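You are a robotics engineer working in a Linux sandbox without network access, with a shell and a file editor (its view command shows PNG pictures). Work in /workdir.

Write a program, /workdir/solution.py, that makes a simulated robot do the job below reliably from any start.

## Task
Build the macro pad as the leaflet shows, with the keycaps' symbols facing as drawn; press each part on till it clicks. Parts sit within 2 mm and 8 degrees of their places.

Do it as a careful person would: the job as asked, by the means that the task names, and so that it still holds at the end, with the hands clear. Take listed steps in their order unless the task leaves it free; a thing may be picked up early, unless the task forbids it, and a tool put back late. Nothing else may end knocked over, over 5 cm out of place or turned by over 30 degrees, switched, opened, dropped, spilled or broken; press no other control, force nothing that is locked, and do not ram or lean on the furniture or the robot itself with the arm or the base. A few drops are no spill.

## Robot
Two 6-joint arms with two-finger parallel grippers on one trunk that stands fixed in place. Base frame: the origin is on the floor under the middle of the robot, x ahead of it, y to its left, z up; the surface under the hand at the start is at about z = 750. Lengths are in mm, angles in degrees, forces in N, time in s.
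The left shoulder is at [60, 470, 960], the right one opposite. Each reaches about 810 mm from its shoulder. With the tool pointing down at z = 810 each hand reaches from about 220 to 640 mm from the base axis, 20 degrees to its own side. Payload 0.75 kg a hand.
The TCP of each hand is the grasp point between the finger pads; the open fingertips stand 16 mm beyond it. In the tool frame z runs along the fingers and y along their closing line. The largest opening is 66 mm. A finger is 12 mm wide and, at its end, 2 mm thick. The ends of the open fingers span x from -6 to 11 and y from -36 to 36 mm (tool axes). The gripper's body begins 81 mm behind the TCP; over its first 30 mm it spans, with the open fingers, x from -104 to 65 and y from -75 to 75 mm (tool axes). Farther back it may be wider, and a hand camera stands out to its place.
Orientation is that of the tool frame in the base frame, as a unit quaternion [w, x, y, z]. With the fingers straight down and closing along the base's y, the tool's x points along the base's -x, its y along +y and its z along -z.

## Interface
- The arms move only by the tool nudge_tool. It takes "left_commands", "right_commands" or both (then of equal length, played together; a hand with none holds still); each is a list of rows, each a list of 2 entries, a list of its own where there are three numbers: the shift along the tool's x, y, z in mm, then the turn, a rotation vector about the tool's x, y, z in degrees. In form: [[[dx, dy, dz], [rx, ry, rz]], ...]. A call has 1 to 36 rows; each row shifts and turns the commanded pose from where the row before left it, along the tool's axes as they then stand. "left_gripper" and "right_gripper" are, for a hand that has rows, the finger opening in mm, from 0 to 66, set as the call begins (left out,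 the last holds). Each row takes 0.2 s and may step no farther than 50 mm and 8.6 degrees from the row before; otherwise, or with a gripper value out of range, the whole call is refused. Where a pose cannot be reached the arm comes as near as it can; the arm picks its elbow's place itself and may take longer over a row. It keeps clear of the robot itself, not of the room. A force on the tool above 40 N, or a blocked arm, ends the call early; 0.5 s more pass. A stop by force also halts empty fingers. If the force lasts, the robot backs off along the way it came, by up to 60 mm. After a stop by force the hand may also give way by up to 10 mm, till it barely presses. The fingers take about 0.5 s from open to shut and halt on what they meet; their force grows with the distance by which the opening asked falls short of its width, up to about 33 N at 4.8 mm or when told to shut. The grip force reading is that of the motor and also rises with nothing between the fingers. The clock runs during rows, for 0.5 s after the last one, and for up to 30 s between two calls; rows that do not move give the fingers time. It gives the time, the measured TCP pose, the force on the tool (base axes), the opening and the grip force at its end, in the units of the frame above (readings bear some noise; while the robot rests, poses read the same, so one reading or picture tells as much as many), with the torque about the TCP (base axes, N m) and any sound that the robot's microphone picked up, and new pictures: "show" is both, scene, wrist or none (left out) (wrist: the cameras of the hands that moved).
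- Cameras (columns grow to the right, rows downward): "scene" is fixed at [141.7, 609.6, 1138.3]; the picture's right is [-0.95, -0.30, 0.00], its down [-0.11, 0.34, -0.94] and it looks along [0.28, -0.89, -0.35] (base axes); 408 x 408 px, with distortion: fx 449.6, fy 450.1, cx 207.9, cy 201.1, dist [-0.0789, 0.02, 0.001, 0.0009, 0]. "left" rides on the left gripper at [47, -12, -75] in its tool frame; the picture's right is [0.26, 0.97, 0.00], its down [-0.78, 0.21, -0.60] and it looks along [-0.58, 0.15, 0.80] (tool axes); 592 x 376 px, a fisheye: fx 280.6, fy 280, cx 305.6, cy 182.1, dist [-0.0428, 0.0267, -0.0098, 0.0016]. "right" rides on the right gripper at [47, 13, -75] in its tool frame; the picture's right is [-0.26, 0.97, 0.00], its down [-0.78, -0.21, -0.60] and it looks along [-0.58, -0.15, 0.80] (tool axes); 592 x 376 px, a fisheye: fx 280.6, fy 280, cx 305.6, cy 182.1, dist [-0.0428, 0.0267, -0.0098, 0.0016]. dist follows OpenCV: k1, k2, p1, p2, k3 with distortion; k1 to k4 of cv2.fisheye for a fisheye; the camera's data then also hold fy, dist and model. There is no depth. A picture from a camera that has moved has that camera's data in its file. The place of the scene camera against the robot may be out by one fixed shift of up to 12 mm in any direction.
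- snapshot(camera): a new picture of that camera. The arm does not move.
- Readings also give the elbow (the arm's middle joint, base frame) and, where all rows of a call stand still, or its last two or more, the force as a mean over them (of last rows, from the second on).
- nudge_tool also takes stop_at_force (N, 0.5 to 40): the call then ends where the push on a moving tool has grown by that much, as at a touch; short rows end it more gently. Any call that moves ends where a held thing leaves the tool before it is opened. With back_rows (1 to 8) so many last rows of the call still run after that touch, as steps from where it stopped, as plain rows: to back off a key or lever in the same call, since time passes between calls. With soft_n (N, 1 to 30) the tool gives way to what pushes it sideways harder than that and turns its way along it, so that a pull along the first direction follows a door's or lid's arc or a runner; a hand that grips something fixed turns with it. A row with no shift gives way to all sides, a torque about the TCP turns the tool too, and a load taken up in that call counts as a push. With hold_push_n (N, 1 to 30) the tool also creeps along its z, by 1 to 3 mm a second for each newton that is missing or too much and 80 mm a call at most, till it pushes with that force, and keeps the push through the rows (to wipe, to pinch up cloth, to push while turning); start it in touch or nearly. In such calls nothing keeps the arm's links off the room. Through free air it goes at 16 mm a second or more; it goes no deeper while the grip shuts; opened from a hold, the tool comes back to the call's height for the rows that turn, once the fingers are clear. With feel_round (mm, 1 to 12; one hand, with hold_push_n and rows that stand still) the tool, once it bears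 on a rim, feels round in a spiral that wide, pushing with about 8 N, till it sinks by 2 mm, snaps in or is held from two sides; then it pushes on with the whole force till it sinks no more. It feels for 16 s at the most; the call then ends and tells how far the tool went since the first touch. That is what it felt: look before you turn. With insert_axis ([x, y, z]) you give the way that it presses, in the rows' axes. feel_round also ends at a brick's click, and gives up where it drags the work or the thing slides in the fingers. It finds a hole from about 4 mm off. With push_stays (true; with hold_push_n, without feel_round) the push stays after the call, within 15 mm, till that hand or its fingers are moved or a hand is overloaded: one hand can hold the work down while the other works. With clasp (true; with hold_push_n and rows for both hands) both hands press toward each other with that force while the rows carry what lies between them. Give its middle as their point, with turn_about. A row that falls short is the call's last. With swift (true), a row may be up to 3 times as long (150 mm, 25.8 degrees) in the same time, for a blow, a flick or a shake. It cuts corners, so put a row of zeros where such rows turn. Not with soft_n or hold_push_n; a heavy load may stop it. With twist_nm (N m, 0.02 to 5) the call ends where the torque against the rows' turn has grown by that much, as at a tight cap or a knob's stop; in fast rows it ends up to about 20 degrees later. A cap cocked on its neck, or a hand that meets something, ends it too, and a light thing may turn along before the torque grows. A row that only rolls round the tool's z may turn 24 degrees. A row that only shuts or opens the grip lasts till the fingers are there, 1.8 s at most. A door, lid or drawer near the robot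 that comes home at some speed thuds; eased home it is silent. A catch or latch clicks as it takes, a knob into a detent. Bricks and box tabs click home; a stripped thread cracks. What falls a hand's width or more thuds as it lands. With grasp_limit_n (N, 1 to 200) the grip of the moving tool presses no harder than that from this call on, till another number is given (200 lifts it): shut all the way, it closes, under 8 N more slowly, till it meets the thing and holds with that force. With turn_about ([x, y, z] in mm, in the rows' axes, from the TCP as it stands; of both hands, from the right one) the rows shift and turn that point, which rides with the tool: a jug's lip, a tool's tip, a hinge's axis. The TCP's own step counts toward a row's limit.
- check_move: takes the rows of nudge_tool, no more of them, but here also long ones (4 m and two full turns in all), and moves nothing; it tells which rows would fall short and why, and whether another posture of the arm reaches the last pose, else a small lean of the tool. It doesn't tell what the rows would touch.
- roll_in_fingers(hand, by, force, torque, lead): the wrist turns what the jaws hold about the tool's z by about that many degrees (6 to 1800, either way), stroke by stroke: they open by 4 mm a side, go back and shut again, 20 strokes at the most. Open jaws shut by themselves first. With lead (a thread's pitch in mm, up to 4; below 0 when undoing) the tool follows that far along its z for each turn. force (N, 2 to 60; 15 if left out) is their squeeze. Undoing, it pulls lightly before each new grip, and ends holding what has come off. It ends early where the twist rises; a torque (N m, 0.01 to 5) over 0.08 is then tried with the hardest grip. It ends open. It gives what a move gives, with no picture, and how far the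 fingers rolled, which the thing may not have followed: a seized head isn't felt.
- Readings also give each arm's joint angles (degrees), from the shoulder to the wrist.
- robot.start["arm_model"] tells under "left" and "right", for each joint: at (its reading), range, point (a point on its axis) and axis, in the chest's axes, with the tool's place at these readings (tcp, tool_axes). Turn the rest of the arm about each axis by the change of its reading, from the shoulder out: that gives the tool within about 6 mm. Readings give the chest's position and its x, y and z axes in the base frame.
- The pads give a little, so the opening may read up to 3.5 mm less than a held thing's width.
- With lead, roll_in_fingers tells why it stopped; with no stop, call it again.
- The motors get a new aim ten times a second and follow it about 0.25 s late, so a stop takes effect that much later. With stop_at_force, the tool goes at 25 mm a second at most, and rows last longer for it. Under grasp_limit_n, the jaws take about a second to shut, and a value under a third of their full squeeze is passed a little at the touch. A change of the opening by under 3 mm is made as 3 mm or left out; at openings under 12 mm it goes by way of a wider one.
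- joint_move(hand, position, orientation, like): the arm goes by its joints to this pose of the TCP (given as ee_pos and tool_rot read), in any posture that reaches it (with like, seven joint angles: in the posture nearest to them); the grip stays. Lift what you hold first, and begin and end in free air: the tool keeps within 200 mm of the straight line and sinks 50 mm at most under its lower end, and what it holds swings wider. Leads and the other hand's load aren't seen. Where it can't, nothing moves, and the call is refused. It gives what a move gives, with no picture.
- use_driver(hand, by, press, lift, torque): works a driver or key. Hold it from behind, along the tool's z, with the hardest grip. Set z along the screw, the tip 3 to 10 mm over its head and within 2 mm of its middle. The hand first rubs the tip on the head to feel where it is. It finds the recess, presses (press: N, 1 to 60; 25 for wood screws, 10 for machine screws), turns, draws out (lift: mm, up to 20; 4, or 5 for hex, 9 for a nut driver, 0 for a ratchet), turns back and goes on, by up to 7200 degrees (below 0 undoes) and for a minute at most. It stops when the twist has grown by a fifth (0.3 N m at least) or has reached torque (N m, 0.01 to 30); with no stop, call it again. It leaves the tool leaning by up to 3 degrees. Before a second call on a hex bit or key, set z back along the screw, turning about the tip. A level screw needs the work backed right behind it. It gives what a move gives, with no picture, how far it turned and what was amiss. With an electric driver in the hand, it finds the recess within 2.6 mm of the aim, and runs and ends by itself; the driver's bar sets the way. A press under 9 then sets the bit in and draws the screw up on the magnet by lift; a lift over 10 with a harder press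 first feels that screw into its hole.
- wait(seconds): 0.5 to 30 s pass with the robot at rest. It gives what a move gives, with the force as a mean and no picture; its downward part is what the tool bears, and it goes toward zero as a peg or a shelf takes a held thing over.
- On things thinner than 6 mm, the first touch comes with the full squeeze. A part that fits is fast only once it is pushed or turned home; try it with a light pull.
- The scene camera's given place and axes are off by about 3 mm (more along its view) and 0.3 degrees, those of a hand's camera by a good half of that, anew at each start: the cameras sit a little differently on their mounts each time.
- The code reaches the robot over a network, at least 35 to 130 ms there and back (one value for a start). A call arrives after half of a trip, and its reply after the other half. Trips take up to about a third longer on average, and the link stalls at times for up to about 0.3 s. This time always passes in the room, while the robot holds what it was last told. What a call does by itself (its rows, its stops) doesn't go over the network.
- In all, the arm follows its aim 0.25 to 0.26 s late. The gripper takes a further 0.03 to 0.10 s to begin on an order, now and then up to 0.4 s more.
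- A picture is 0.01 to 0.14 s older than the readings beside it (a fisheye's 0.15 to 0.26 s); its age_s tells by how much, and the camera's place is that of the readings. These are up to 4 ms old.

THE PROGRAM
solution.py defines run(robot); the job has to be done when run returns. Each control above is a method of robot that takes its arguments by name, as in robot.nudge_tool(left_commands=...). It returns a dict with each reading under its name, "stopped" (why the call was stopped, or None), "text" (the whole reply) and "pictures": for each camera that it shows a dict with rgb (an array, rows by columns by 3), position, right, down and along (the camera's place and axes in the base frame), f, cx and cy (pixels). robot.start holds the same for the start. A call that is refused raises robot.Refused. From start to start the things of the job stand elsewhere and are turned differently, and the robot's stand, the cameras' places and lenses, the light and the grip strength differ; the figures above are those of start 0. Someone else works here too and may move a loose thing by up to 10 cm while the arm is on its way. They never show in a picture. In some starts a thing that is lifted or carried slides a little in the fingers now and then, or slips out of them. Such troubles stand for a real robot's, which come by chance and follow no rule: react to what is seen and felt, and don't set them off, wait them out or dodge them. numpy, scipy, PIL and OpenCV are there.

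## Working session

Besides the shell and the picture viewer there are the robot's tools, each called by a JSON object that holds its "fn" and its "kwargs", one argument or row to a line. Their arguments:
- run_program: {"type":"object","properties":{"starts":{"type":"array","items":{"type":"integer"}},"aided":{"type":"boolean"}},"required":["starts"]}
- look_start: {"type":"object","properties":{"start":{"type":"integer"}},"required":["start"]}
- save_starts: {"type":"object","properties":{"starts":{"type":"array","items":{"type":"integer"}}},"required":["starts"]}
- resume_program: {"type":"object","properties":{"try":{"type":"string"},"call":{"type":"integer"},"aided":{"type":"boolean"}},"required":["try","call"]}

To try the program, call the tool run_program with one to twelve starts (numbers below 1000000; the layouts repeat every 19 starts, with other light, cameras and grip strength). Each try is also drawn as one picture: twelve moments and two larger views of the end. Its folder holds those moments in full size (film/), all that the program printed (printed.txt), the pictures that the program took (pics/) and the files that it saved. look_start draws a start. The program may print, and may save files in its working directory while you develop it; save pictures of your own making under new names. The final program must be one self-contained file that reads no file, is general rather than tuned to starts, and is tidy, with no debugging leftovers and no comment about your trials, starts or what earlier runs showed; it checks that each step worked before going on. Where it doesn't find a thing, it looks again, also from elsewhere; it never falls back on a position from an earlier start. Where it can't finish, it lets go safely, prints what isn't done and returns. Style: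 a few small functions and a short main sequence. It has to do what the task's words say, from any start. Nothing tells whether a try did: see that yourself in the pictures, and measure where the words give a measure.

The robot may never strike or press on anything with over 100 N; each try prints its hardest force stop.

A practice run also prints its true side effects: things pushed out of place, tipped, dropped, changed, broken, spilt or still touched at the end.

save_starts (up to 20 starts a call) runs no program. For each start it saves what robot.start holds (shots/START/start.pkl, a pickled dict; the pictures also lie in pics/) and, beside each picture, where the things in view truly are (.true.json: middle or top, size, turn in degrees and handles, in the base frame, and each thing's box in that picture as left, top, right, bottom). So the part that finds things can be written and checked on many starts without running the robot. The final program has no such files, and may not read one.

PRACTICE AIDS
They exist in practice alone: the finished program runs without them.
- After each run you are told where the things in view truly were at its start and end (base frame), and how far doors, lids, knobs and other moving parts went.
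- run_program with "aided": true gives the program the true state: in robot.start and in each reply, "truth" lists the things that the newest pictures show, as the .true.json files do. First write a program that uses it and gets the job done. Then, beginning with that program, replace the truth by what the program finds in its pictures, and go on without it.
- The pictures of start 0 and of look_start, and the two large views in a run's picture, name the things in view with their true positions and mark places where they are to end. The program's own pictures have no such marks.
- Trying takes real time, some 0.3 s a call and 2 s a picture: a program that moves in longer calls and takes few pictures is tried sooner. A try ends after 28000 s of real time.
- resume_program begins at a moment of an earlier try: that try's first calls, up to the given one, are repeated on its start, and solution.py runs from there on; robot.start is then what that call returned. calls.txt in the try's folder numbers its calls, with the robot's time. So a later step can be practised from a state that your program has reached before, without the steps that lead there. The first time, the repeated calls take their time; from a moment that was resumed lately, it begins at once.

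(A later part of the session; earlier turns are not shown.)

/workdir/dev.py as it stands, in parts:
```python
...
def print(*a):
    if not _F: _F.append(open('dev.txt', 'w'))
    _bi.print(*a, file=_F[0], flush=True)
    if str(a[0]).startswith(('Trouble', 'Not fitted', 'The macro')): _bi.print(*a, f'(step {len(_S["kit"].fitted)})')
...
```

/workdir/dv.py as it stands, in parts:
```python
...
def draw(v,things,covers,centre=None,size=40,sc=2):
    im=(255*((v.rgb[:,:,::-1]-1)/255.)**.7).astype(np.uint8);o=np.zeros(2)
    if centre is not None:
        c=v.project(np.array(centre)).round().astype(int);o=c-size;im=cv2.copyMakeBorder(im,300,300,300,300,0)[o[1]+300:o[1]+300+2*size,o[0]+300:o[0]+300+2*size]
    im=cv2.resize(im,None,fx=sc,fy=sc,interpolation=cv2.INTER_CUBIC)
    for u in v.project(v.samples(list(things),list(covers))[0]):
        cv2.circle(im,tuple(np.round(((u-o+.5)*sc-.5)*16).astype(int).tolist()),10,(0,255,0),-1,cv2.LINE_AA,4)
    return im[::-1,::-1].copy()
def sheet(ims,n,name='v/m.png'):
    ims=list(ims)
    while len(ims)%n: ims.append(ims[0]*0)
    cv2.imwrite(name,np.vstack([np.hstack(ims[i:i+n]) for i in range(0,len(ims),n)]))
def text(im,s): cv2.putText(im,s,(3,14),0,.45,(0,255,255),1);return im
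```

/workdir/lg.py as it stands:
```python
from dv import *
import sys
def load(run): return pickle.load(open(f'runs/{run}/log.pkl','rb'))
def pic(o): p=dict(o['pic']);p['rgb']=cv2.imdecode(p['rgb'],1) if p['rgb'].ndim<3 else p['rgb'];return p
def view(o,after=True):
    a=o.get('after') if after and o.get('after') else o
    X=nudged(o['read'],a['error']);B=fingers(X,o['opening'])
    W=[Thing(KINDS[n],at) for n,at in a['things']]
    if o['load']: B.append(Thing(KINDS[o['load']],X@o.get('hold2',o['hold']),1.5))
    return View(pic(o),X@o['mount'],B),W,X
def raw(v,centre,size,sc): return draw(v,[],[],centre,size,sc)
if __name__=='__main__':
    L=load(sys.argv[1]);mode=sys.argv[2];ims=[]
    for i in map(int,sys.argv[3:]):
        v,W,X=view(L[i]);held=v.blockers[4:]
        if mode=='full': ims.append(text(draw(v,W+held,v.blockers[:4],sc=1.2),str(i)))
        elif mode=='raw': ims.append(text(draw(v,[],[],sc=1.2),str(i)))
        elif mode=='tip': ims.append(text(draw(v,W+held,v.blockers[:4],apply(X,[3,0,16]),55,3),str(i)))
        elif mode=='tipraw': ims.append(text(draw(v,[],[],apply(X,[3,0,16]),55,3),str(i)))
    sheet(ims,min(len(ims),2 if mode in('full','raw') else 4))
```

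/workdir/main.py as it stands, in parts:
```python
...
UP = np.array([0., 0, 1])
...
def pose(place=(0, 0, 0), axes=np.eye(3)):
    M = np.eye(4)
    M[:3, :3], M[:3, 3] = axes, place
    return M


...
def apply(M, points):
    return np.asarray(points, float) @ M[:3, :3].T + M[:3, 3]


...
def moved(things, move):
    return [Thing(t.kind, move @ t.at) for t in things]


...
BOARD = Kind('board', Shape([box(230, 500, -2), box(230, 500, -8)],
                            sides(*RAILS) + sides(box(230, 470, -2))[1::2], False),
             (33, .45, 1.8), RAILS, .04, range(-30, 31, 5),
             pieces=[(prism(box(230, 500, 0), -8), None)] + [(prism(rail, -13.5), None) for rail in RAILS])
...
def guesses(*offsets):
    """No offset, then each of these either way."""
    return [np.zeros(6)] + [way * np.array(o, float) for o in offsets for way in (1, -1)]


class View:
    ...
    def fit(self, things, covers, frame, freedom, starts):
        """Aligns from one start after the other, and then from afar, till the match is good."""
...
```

```bash
cd /workdir && cat > t63.py <<'EOF'
from t57 import *
ims=[]
for a in sys.argv[2:]:
    s,i=a.split(':');L=load(sys.argv[1]+'_start'+s);v,W,X=view(L[int(i)],False);T=[t for t in W if t.kind is not BOARD]
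    q,mv=v.fit(T,v.blockers,pose(apply(X,30*UP)),[4,4,3,1.5,1.5,1.5],guesses(*6*np.eye(6)[:2]))
    ims.append(text(draw(v,moved(W,mv),v.blockers,sc=1.3),f'{a} {q:.2f}'))
sheet(ims,2)
EOF
python t63.py 037 1012:43 1012:81 1015:89 1015:96
```

```text
(no output)
```

View /workdir/v/m.png

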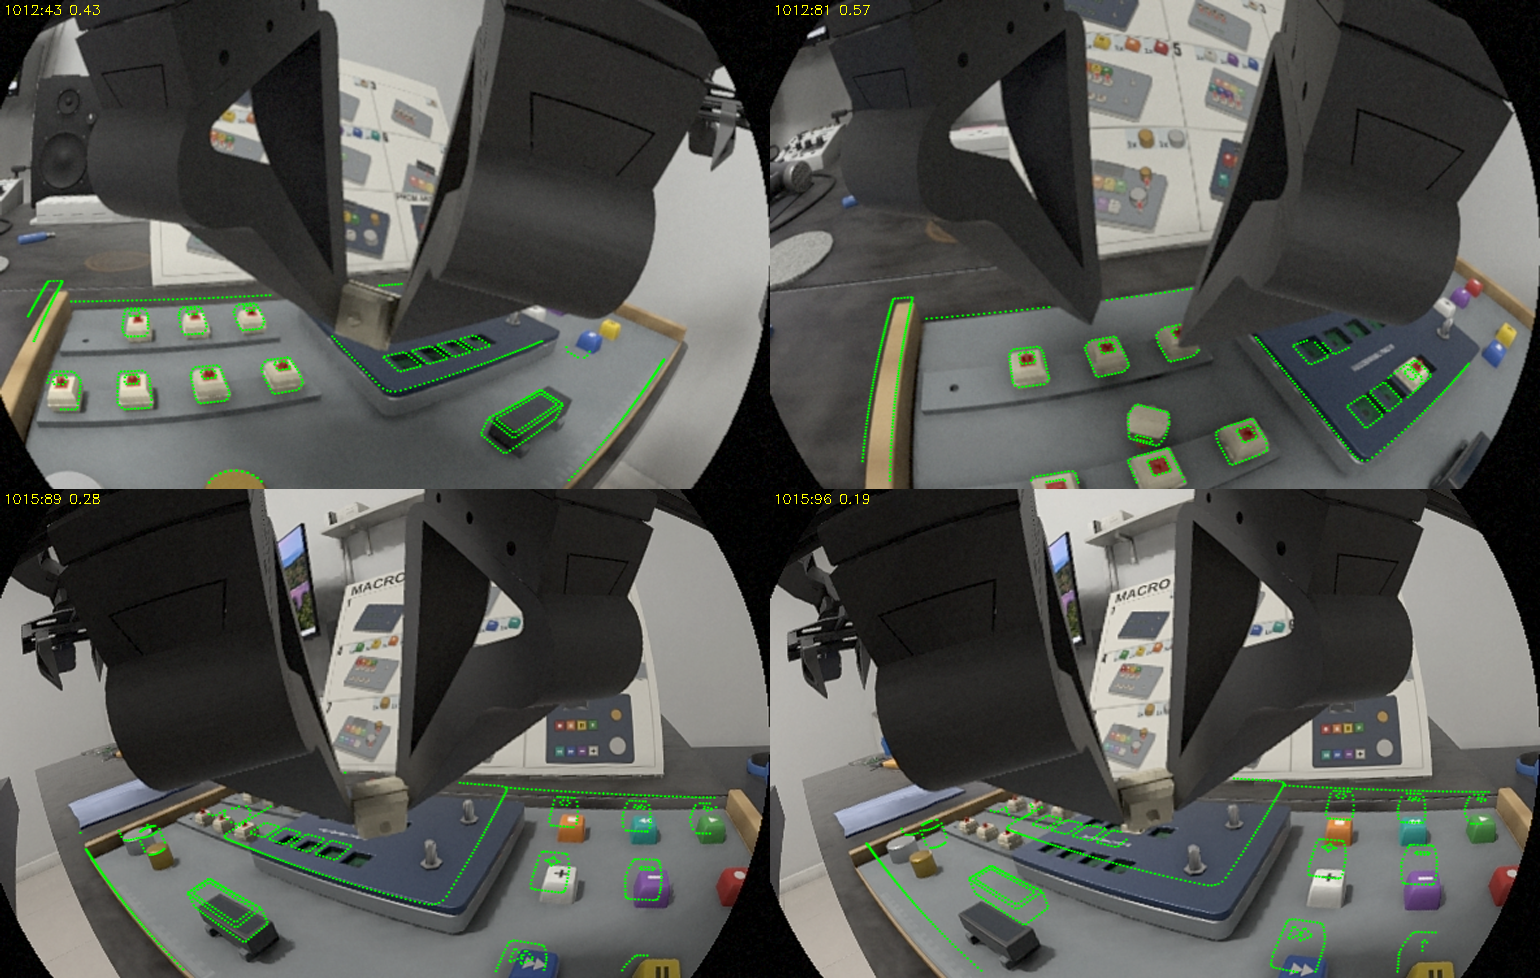

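```bash
cd /workdir && python - <<'EOF'
import pickle,glob
s=pickle.load(open(sorted(glob.glob('shots/*/start.pkl'))[0],'rb'))
print(s['arm_model']['left']); print(s['chest position'],s['chest axes'])
EOF
grep -h "orient#" runs/037_start1012/dev.txt runs/037_start1015/dev.txt runs/037_start1013/dev.txt runs/037_start1007/dev.txt| cut -c1-100
```

```text
{'at': [53.82, 25.64, 0.0, 70.94, 0.07, 84.47, 53.57], 'range': [[-175.0, 175.0], [-104.0, 70.0], [0.0, 0.0], [2.0, 178.0], [-175.0, 175.0], [-105.0, 126.0], [-175.0, 175.0]], 'point': [[60.0, 470.0, -48.1], [60.0, 470.0, 0.0], [60.0, 470.0, 0.0], [168.3, 321.9, 244.7], [285.6, 161.5, 221.8], [344.2, 81.3, 210.3], [343.0, 82.8, 105.6]], 'axis': [[0.0, 0.0, -1.0], [0.8072, 0.5903, 0.0], [0.0, 0.0, 0.0], [0.8072, 0.5903, 0.0], [-0.5864, 0.8019, 0.1145], [0.8071, 0.5904, -0.0012], [0.0118, -0.014, 0.9998]], 'slides': [False, False, False, False, False, False, False], 'tcp': [341.9, 84.1, 10.6], 'tool_axes': [[-0.9999, 0.0034, 0.011], [0.0036, 0.9999, 0.014], [-0.011, 0.014, -0.9998]]}
[-0.1, 0.1, 960.0] [[1.0, -0.0002, 0.0], [0.0002, 1.0, 0.0], [0.0, 0.0, 1.0]]
  orient#38 c117 [0.84] err [-1.5  1.7 -0.5 -0.2  2.3 -0. ] roll 92 95.4
  orient#39 c119 [0.71] err [0.5 7.2 0.2 0.1 1.6 1.1] roll 34 34.2
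  orient#43 c146 [0.43] err [0.5 7.2 0.2 0.1 1.6 1.1] roll 89 79.2
  orient#45 c157 [0.74] err [-0.6  4.2 -2.7  0.5  2.6  0.1] roll 108 111.9
  orient#46 c161 [0.73] err [ 2.1 -3.8  0.7 -0.7  3.9 -3.9] roll 99 -98.8
  orient#50 c183 [0.87] err [ 1.4 -2.8  1.4  0.7  3.5 -4.3] roll -65 72.9
  orient#52 c193 [0.84] err [ 0.  -3.1  0.2  0.2  3.1 -4.6] roll -84 91.5
  orient#53 c195 [0.95] err [-0.  -4.9  0.3 -0.   2.  -5.7] roll -141 140.3
  orient#80 c284 [0.69] err [-1.2  1.8 -0.9  0.8  2.4  0.1] roll 103 105.9
  orient#81 c286 [0.57] err [ 2.6  9.  -3.2 -0.4  2.3  1.6] roll 25 23.8
  orient#87 c389 [0.82] err [ 0.5  6.8 -4.6  1.9  2.2  0.4] roll 138 138.0
  orient#89 c419 [0.79] err [ 0.6 -3.4  0.3  0.2  3.4 -4.5] roll -89 96.3
  orient#39 c117 [0.88] err [-1.2 -0.6  1.  -0.9 -1.6  0.3] roll 108 109.5
  orient#40 c119 [0.88] err [-3.6 -4.5  0.2 -1.9 -1.9 -0.6] roll 49 48.6
  orient#44 c131 [0.76] err [-4.1 -4.5  0.9 -2.  -1.2 -0.6] roll -108 -107.8
  orient#46 c142 [0.83] err [-1.9 -0.6  1.9 -0.6 -2.   0.2] roll 106 110.5
  orient#47 c144 [0.8] err [-4.5 -5.1  1.5 -2.1 -1.  -0.8] roll 76 76.2
  orient#82 c351 [0.86] err [-3.5 -1.4  2.  -1.3 -2.1  0.1] roll 118 120.8
  orient#83 c354 [0.85] err [ 8.4 -5.8 -5.1 -1.8  0.8 -2.7] roll -44 42.4
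  orient#89 c452 [0.28] err [ 8.4 -5.8 -5.1 -1.8  0.8 -2.7] roll -144 123.3
  orient#91 c462 [0.55] err [ 6.2  1.8 -2.5 -1.4  6.2 -0.9] roll -89 98.8
  orient#92 c464 [0.65] err [ 3.1 -3.2 -2.5 -2.3  1.7 -1.9] roll -11 11.5
  orient#96 c482 [0.19] err [ 3.1 -3.2 -2.5 -2.3  1.7 -1.9] roll -147 133.7
  orient#21 c68 [0.93] err [ 3.1  0.3  2.5  0.8 -0.  -0.9] roll -111 112.3
  orient#22 c70 [0.88] err [ 1.1  2.2  1.8  0.7  0.7 -0.2] roll -167 166.6
  orient#46 c152 [0.9] err [ 2.6  0.3  2.3  0.9 -0.1 -0.8] roll -110 112.1
  orient#47 c154 [0.82] err [ 0.8  1.8  1.3  0.8  0.9 -0.2] roll -166 166.1
  orient#76 c261 [0.88] err [ 2.9  0.4  2.5  0.7 -0.  -0.8] roll -113 114.6
  orient#77 c264 [0.88] err [ 0.4 -0.3  0.1  0.6  1.2 -0.2] roll 104 -104.5
  orient#81 c291 [0.8] err [-0.1  2.5  3.5  0.7  0.7 -0.6] roll 137 -135.7
  orient#83 c311 [0.8] err [ 0.7  0.   1.9  0.8 -0.2 -1.1] roll -71 82.8
  orient#84 c313 [0.85] err [-1.6  2.3  1.2  0.9  0.5 -0.6] roll -64 63.4
  orient#28 c77 [0.92] err [-1.5  0.7  1.9  1.6  0.7 -1.2] roll -119 120.0
  orient#29 c80 [0.8] err [-0.7  0.5 -0.6 -1.5  2.2  4. ] roll -38 -37.0
  orient#33 c93 [0.76] err [ 0.7  1.9 -1.2 -1.4  2.3  4.1] roll 118 125.0
  orient#35 c104 [0.86] err [-0.3  0.4 -0.8 -0.8  2.2  4. ] roll 117 120.3
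  orient#36 c106 [0.77] err [-2.9  0.2 -1.9 -1.1  1.1  3.8] roll 57 56.8
  orient#41 c136 [0.85] err [-1.1 -1.2  0.9  0.5  1.9  3.4] roll -121 -121.3
  orient#43 c147 [0.81] err [ 0.1  0.6 -0.5 -0.7  2.2  4.1] roll 116 118.5
  orient#44 c150 [0.78] err [-5.8  2.3  0.7  1.8  1.2 -0.9] roll -52 51.7
  orient#76 c299 [0.9] err [ 0.3  0.9 -0.5 -1.1  2.4  3.9] roll 112 113.7
  orient#77 c302 [0.89] err [-2.7 -0.6 -2.4 -1.   1.1  3.6] roll -141 -140.6
```

```bash
cd /workdir && wc -l main.py dev.py drop.py && sed -n 1,420p main.py
```

```text
 1442 main.py
  108 dev.py
   29 drop.py
 1579 total
"""Builds the macro pad: switches, keycaps, display and knobs, in the leaflet's order.

Everything is found with the hand cameras, first by colour and then by fitting its edges.
The same edge fit tells how far a hand truly is from its reading. Poses are 4 x 4 matrices in
the base frame; lengths are in mm and angles in degrees.
"""
import itertools
from dataclasses import dataclass

import cv2
import numpy as np
from numpy.linalg import inv, norm
from scipy.spatial import ConvexHull
from scipy.spatial.transform import Rotation


class Trouble(Exception):
    """A step did not work."""


# ---------------------------------------------------------------------------------- geometry

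UP = np.array([0., 0, 1])
DOWN = np.diag([-1., 1, -1])


def rot(vector):
    return cv2.Rodrigues(np.radians(np.asarray(vector, float)))[0]


def pose(place=(0, 0, 0), axes=np.eye(3)):
    M = np.eye(4)
    M[:3, :3], M[:3, 3] = axes, place
    return M


def twist(six):
    return pose(six[:3], rot(six[3:]))


def apply(M, points):
    return np.asarray(points, float) @ M[:3, :3].T + M[:3, 3]


def shifted(M, by):
    return pose(M[:3, 3] + by, M[:3, :3])


def gap(A, B=np.eye(4)):
    """The shift and the turn that take pose B to pose A."""
    turn = Rotation.from_matrix(A[:3, :3] @ B[:3, :3].T).as_rotvec(degrees=True)
    return np.r_[A[:3, 3] - B[:3, 3], turn]


def distance(A, B):
    return norm(gap(A, B) * [1, 1, 1, 2, 2, 2])


def nudged(M, six):
    return pose(M[:3, 3] + six[:3], rot(six[3:]) @ M[:3, :3])


def yaw_of(M):
    return np.degrees(np.arctan2(M[1, 0], M[0, 0]))


def tilt_of(M):
    return np.degrees(np.arccos(np.clip(M[2, 2], -1, 1)))


def upright(place, yaw):
    return pose(place, rot(yaw * UP))


def wrapped(angle, period=360):
    return (angle + period / 2) % period - period / 2


def box(length, width, z, corner=0., at=(0, 0)):
    """The outline of a level rectangle, with rounded corners if asked."""
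    points = []
    for k, signs in enumerate([(1, 1), (-1, 1), (-1, -1), (1, -1)]):
        centre = at + np.multiply(signs, [length / 2 - corner, width / 2 - corner])
        for t in np.radians(90 * k + np.linspace(0, 90, 4 if corner else 1)):
            points.append([*(centre + corner * np.array([np.cos(t), np.sin(t)])), z])
    return np.array(points)


def circle(diameter, z, count=24):
    t = np.arange(count) * 2 * np.pi / count
    return np.c_[diameter / 2 * np.cos(t), diameter / 2 * np.sin(t), np.full(count, z)]


def prism(outline, height):
    return np.vstack([outline, outline + height * UP])


def sides(*outlines):
    return [pair for o in outlines for pair in zip(o, np.roll(o, -1, 0))]


# ------------------------------------------------------------------------------------ models

class Shape:
    """A convex body with some sharp lines on it."""

    def __init__(self, solid, lines=(), silhouette=True):
        self.solid, self.silhouette = np.vstack(solid), silhouette
        self.lines = np.reshape(lines, (-1, 2, 3))
        hull = ConvexHull(self.solid)
        self.planes, self.area = np.unique(hull.equations.round(4), axis=0), hull.area
        self.middle, self.size = (self.solid.max(0) + self.solid.min(0)) / 2, np.ptp(self.solid, axis=0)
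        self.radius = norm(self.solid - self.middle, axis=1).max()

    def edges(self, eye):
        """The segments that show as edges from the eye."""
        if not self.silhouette:
            return self.lines
        rays, ahead = self.solid - eye, self.middle - eye
        across = np.cross(ahead, [1, .1, .01])
        flat = np.c_[rays @ across, rays @ np.cross(ahead, across) / norm(ahead)]
        flat *= 1000 / (rays @ ahead)[:, None]
        rim = cv2.convexHull(flat.astype(np.float32), returnPoints=False).ravel()
        return np.vstack([self.lines[~self.hides(eye, self.lines.mean(1), -.3)], sides(self.solid[rim])])

    def hides(self, eye, points, margin):
        outside = self.planes[:, :3] @ eye + self.planes[:, 3] - margin
        slope = (points - eye) @ self.planes[:, :3].T
        crossing = -outside / np.where(np.abs(slope) < 1e-9, 1e-9, slope)
        enter = np.where(slope < 0, crossing, 0).max(1).clip(0)
        return enter < np.where(slope >= 0, crossing, 1).min(1).clip(None, 1)


@dataclass(eq=False)
class Kind:
    """How a thing looks and, for a part, how it is held and fitted. Its origin is at its foot."""
    name: str
    shape: Shape
    colour: tuple = ()      # hue, saturation and brightness, against the grey mat
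    patches: tuple = ()     # where it has that colour
    contrast: float = .1    # how much they stand out at the least
    yaws: tuple = (0,)      # the turns to try in a search
    symmetry: float = 90    # the turn after which it is the same again; 0 if it is round
    rest: float = 0         # height of the foot over the mat while it lies ready
    grip: float = 0         # height of the fingertips over the foot
    width: float = 0        # the opening that holds it
    top: float = 0          # its height
    seat: float = 0         # height of the foot over the pad's top when it is home
    hover: float = 0        # height over that from which it is pressed on
    pieces: tuple = ()      # its bodies and flat marks from the foot up, each with its colour
    tilts: tuple = ()       # how it may come to lie after a fall, turned about its y; the least first

    @property
    def corners(self):
        return np.vstack([points for points, _ in self.pieces])


@dataclass(eq=False)
class Thing:
    kind: Kind
    at: np.ndarray
    margin: float = .7

    @property
    def place(self):
        return self.at[:3, 3]

    @property
    def middle(self):
        return apply(self.at, self.kind.shape.middle)

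    def aside(self, places):
        """How far these places lie outside its outline."""
        shape = self.kind.shape
        return (np.abs(apply(inv(self.at), places) - shape.middle) - shape.size / 2)[..., :2].max(-1)

    def clearance(self, points):
        points = apply(inv(self.at), points)
        return np.min([np.maximum(p.min(0) - points, points - p.max(0)).max(1) for p, _ in self.kind.pieces], axis=0)


def moved(things, move):
    return [Thing(t.kind, move @ t.at) for t in things]


def carry(things, move):
    for thing in things:
        thing.at = move @ thing.at


WHITE, BLACK, CREAM, RED = (30, .02, 2.1), (30, .05, .45), (38, .2, 1.6), (5, .68, 1.2)
GOLD, SILVER = (39, .68, 1.5), (28, .03, 1.9)


def keycap(name, colour, ink, symmetry, *symbol):
    solid = [box(17.8, 17.8, 0, 2.2), box(17.2, 17.2, 4.8, 2.2), box(14.5, 14.5, 11.7, 2.2)]
    marks = [np.c_[np.array(s)[:, :2], np.full(len(s), 11.7)] for s in symbol]
    underside = [box(15, 15, 0), circle(7, 0, 12)]
    pieces = [(np.vstack(solid), (*colour[:2], .8 * colour[2]))] + [(mark, ink) for mark in marks]
    return Kind(name + ' keycap', Shape(solid, sides(*marks, *underside)), colour, [box(16, 16, 9)],
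                yaws=(0, 30, -30), symmetry=symmetry, grip=2.5, width=16.8, top=11.7, seat=6, hover=7,
                pieces=pieces, tilts=(0, 103, 180))


def arrows(way):
    return [[(3.7, way * y), (-3.7, way * y), (0, way * (y - 4.17))] for y in (4.17, 0)]


def knob(name, colour, metal, diameter):
    foot, top, hole = circle(diameter, 0, 32), circle(diameter, 15.7, 32), circle(6.5, 0, 16)
    return Kind(name + ' knob', Shape([foot, top], sides(top, hole)), colour, [top],
                symmetry=0, grip=4, width=diameter - .4, top=15.7, seat=2.2, hover=14,
                pieces=[(hole, BLACK), (np.vstack([foot, top]), metal)], tilts=(0, 90, 180))


PAD_HEIGHT = 17.8
HOLES = [(x, 23.5 + 19.05 * (k - 1.5)) for x in (6, -37) for k in range(4)]
SLOT = (42, 23.5)
SHAFTS = [(22, -47), (-29, -47)]
RAIL_Y, RAIL_WIDTH = 244, 12
RAILS = [box(230, RAIL_WIDTH, 13.5, at=(0, y)) for y in (RAIL_Y, -RAIL_Y)]
PLUS = [p for x, y in [(1, 1), (-1, 1), (-1, -1), (1, -1)]
        for p in [(3.5 * x, .84 * y), (.84 * x, .84 * y), (.84 * x, 3.5 * y)][::x * y]]

BOARD = Kind('board', Shape([box(230, 500, -2), box(230, 500, -8)],
                            sides(*RAILS) + sides(box(230, 470, -2))[1::2], False),
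             (33, .45, 1.8), RAILS, .04, range(-30, 31, 5),
             pieces=[(prism(box(230, 500, 0), -8), None)] + [(prism(rail, -13.5), None) for rail in RAILS])
PAD = Kind('pad', Shape([box(114, 150, -1.5, 5.7), box(114, 150, -15, 5.7)],
                        sides(box(114, 150, 0, 5.7), box(3.8, 13.1, 0, at=SLOT),
                              *[box(14.45, 14.45, 0, at=h) for h in HOLES]), False),
           (223, .38, .75), [box(114, 150, 0)], .1, range(-40, 41, 10), rest=PAD_HEIGHT,
           pieces=[(prism(box(114, 150, 0), -PAD_HEIGHT), None)] + [(prism(box(8, 8, 0, at=s), 14), None) for s in SHAFTS])
HOUSING = np.vstack([box(12.6, 12.6, 3.3), box(15.4, 15.4, 7.9), box(15.4, 15.4, 9.3), box(11.75, 11.75, 14.6)])
SWITCH = Kind('switch', Shape([HOUSING], sides(box(6.4, 6.4, 14.6))),
              (5, .68, 1.5), [box(6.4, 6.4, 15)], yaws=(0, 30, -30),
              rest=1, grip=10.4, width=13.2, top=18, seat=-7.9, hover=7.5,
              pieces=[(prism(circle(3.6, 0), 3.3), CREAM), (HOUSING, CREAM),
                      (box(6.4, 6.4, 14.6), RED), (prism(circle(4, 14.6), 3.4), RED)],
              tilts=(32, 0, 60, 73, 105, 118, 138, 180))
KEYCAPS = [  # in the order of HOLES: the back row, then the front row, each from the right
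    keycap('green', (114, .54, 1.2), WHITE, 360, [(3.3, 2.64), (-3.3, 2.64), (0, -4.23)]),
    keycap('yellow', (45, .74, 2.2), (43, .58, .6), 180, *[box(6.1, 1.84, 0, at=(0, y)) for y in (1.75, -1.75)]),
    keycap('orange', (23, .77, 2.1), WHITE, 90, box(6.06, 6.06, 0)),
    keycap('red', (2, .75, 1.6), WHITE, 90, circle(6.64, 0, 16)),
    keycap('white', (29, .1, 2.2), BLACK, 90, PLUS),
    keycap('purple', (276, .51, 1.4), WHITE, 180, box(2.15, 7.54, 0)),
    keycap('blue', (227, .58, 1.6), WHITE, 360, *arrows(1)),
    keycap('teal', (173, .58, 1.4), WHITE, 360, *arrows(-1))]
CASE = prism(box(15.8, 46, 6.3), 10)
DISPLAY = Kind('display', Shape([CASE], sides(box(11.6, 39.8, 16.3), box(16, 46, 16.3))),
               (218, .08, .45), [box(14.8, 45, 16.3)], yaws=range(-90, 90, 15),
               symmetry=180, grip=10, width=16.1, top=16.3, seat=-6.3, hover=9,
               pieces=[(prism(box(2.5, 11, 0), 6.3), GOLD), (CASE, BLACK)], tilts=(0, 40, 90, 180))
KNOBS = [knob('small', (39, .68, 1.9), GOLD, 19.2), knob('large', (28, .04, 2.3), SILVER, 29.2)]
STEPS = ([(SWITCH, hole) for hole in HOLES[3::-1] + HOLES[:3:-1]] + list(zip(KEYCAPS, HOLES))
         + [(DISPLAY, SLOT)] + list(zip(KNOBS, SHAFTS)))

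# A shut finger in the tool frame: its blade, its knuckle, and the edges that the camera sees.
TIP = np.array([-1.35, 0, 16.3])
BLADE = np.array([TIP, [8, 0, 16.4], [-1.35, 3, 16.3], [8, 3, 16.6],
                  [-27, 7, -56], [-27, 30, -56], [19, 5, -38], [19.3, 25.5, -38]])
KNUCKLE = np.array([[x, y, z] for y in (4.5, 40) for x, z in
                    [(-27, -80), (-27, -56), (19, -36), (28, -42), (33, -54), (30, -80)]])
FINGER_LINES = np.array([[[-24.93, 6.41, -49.7], [-1.35, -.1, 16.3]], [[-1.35, -.1, 16.3], [8, 0, 16.4]],
                         [[8.07, 3, 16.6], [18.1, 23.08, -32.3]]])
FINGERS = [(way, Kind('finger', Shape([body * [1, way, 1]]))) for way in (1, -1) for body in (BLADE, KNUCKLE)]
PALM = np.array([[x, y, -81] for x in np.linspace(-104, 65, 13) for y in (-75, -55, -38, -20, 0, 20, 38, 55, 75)
                 if abs(x) < 40 or abs(y) < 25])
WRIST = np.array([0, 0, -200])


def hand_points(opening):
    """Points on the outside of the fingers and the gripper's body."""
    blade = [BLADE[:4] + share * (BLADE[[4, 6, 5, 7]] - BLADE[:4]) for share in (0, .06, .12, .2, .3, .45, .7, 1)]
    finger = np.vstack(blade + [KNUCKLE]) + [0, opening / 2, 0]
    return np.vstack([finger, finger * [1, -1, 1], PALM, WRIST + [0, 0, -40]])


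# ------------------------------------------------------------------------------------ vision

NEAR, WIDE = (8, 5, 3, 2), (24, 16, 10, 7, 5, 3, 2)     # how far edges are sought, round by round, px
LEVEL = (3, 3, .01, .01, .01, 6)                        # the freedom of a thing that lies level
GOOD, FAIR, POOR = .8, .55, .3                          # shares of a model's edges that are found


def guesses(*offsets):
    """No offset, then each of these either way."""
    return [np.zeros(6)] + [way * np.array(o, float) for o in offsets for way in (1, -1)]


class View:
    """One picture of a hand camera, with the camera's pose and what the hand hides of it."""

    def __init__(self, picture, at, blockers=()):
        self.rgb, self.at, self.blockers = picture['rgb'].astype(np.float32) + 1, at, list(blockers)
        self.focal = np.array([picture['f'], picture['fy']])
        self.centre = np.array([picture['cx'], picture['cy']])
        self.bend = [*picture['dist'][::-1], 1]
        light, tint = np.sqrt(self.rgb + 3).mean(2, keepdims=True), np.log(self.rgb + 30)
        self.tones = cv2.GaussianBlur(16 * light + 250 * (tint - tint.mean(2, keepdims=True)), (0, 0), .7)

    def project(self, points):
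        p = apply(inv(self.at), points)
        radius = np.hypot(p[..., :1], p[..., 1:2]) + 1e-9
        angle = np.arctan2(radius, p[..., 2:])
        return self.centre + self.focal * p[..., :2] * angle * np.polyval(self.bend, angle ** 2) / radius

    def shows(self, points, covers):
        """Which points are in the picture and behind none of the covers."""
        uv, eye = self.project(points), self.at[:3, 3]
        shown = (uv > 4).all(1) & (uv < np.array(self.rgb.shape[1::-1]) - 5).all(1)
        shown &= norm(uv - self.centre, axis=1) < 270
        rays = (points - eye) / norm(points - eye, axis=1, keepdims=True)
        for cover in covers if shown.any() else ():
            shape = cover.kind.shape
            middle = apply(cover.at, shape.middle) - eye
            near = shown & (middle @ middle - (rays @ middle) ** 2 < (shape.radius + 2) ** 2)
            if near.any():
                into = inv(cover.at)
                shown[near] = ~shape.hides(apply(into, eye), apply(into, points[near]), cover.margin)
        return shown

    def samples(self, things, covers):
        """Points along the visible edges of the things, and the edges' directions there."""
        found = [np.zeros((0, 6))]
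        for thing in things:
            edges = apply(thing.at, thing.kind.shape.edges(apply(inv(thing.at), self.at[:3, 3])))
            pixels = norm(np.diff(self.project(edges), axis=1)[:, 0], axis=1)
            counts = np.maximum(pixels // 2.5, pixels > 1.2).clip(0, 150).astype(int)
            which = np.repeat(np.arange(len(edges)), counts)
            share = (np.arange(len(which)) - (counts.cumsum() - counts)[which] + .5) / counts[which]
            along = edges[which, 1] - edges[which, 0]
            points = edges[which, 0] + along * share[:, None]
            shown = self.shows(points, [t for t in things + covers if t is not thing])
            found.append(np.c_[points, along / norm(along, axis=1, keepdims=True)][shown])
        return np.hsplit(np.vstack(found), 2)

    def seek(self, uv, normals, reach):
        """How far along each normal the nearest clear edge lies, and how clear it is."""
        steps = np.arange(-reach - 1.5, reach + 1.6, .5)
        line = uv[:, None] + steps[:, None] * normals[:, None]
        aside = normals[:, None, ::-1] * [1, -1]
        profile = sum(cv2.remap(self.tones, (line + k * aside).astype(np.float32), None, cv2.INTER_LINEAR)
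                      for k in (-1, 0, 1)) / 3
        slope, steps = norm(profile[:, 2:] - profile[:, :-2], axis=2), steps[2:-2]
        peak = (slope[:, 1:-1] >= slope[:, :-2]) & (slope[:, 1:-1] > slope[:, 2:])
        score = peak * slope[:, 1:-1].clip(0, 25) ** .7 * np.exp(-.5 * (steps / (.6 * reach)) ** 2)
        rows, best = np.arange(len(uv)), score.argmax(1)
        a, b, c = (slope[rows, best + k] for k in range(3))
        offset = steps[best] + np.clip(.25 * (a - c) / np.minimum(a - 2 * b + c, -1e-6), -.5, .5)
        return offset, (peak[rows, best] & (b > 3)) * np.minimum(b / 12, 1)

    def align(self, things, covers, frame, freedom, reaches=NEAR, start=np.zeros(6), least=20):
        """Moves the things as one onto their edges in the picture. Freedom is how far they may well be
        off, along and about the frame's axes. Gives the share of edges that match, and the move."""
        def move(x):
            return frame @ twist(x) @ inv(frame)

        def miss(x):
            return ((self.project(apply(move(x), points)) - uv) * normals).sum(1) - offset

        x, prior = start, np.diag(1 / np.square(freedom))
        for reach in reaches:
            points, along = self.samples(moved(things, move(x)), covers)
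            if len(points) < least:
                return 0, np.eye(4)
            uv = self.project(points)
            normals = (self.project(points + .1 * along) - uv)[:, ::-1] * [1, -1]
            normals /= norm(normals, axis=1, keepdims=True) + 1e-9
            offset, clarity = self.seek(uv, normals, reach)
            points = apply(inv(move(x)), points)
            rest = miss(x)
            J = np.transpose([(miss(x + .01 * e) - rest) / .01 for e in np.eye(6)])
            for _ in range(4):
                weight = clarity ** 2 / (1 + (4 * rest / reach) ** 2) / (.5 + reach / 5) ** 2
                step = -np.linalg.solve(J.T @ (J * weight[:, None]) + prior, J.T @ (weight * rest) + prior @ x)
                x, rest = x + step, rest + J @ step
        allowed = np.maximum(.7, 100 / norm(points - self.at[:3, 3], axis=1))
        return np.mean((np.abs(rest) < allowed) & (clarity > 0)), move(x)

    def fit(self, things, covers, frame, freedom, starts):
        """Aligns from one start after the other, and then from afar, till the match is good."""
        best = 0, np.eye(4)
        for reaches, start in [(NEAR, s) for s in starts] + [(WIDE, starts[0])]:
            result = self.align(things, covers, frame, freedom, reaches, start)
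            best = result if result[0] > best[0] + .08 else best
            if best[0] > GOOD:
                break
        return best

    def grey(self, board=None, covers=(), near=None):
        """The colour of the mat, near a place if given; while that is not found, of the picture's middle tones."""
        if board:
            points = apply(board.at, np.mgrid[-100:101:8, -230:231:8, 0:1].reshape(3, -1).T)
            points = points[self.shows(points, self.blockers + list(covers))]
            if near is not None:
                points = points[np.argsort(norm(points - near, axis=1))[:60]]
            if len(points) > 30:
                return np.median(self.rgb[tuple(self.project(points).round().astype(int).T[::-1])], axis=0)
        pixels = self.rgb[::4, ::4].reshape(-1, 3)
        low, high = np.percentile(pixels.sum(1), [55, 85])
        return np.median(pixels[(pixels.sum(1) >= low) & (pixels.sum(1) <= high)], axis=0)

    def colour_map(self, kind, centre, board, cell, half):
        """A level grid of places for the kind's foot, and how much its colour shows over each."""
        places = centre + cell * np.mgrid[-half:half, -half:half, 0:1].transpose(1, 2, 3, 0)[:, :, 0]
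        uv = self.project(places + kind.patches[0][0, 2] * UP)
        flat = cv2.remap(self.rgb / self.grey(board), uv.astype(np.float32), None, cv2.INTER_LINEAR)
        return places, np.exp(-.5 * unlike(cv2.cvtColor(flat + 1e-3, cv2.COLOR_RGB2HSV), kind.colour, .45))

    def candidates(self, kind, floor, board=None, cell=1.5):
        """Things of this kind wherever a patch of its colour and size stands out, the likeliest first."""
        z = floor + kind.rest
        centre = np.r_[self.at[:2, 3] + self.at[:2, 2] * (self.at[2, 3] - z) / 2, z]
        places, alike = self.colour_map(kind, centre, board, cell, 200)
        found = []
        for yaw in kind.yaws:
            score = stands_out(alike, kind, yaw, cell)
            peaks = (score == cv2.dilate(score, np.ones((9, 9)))) & (score > kind.contrast)
```

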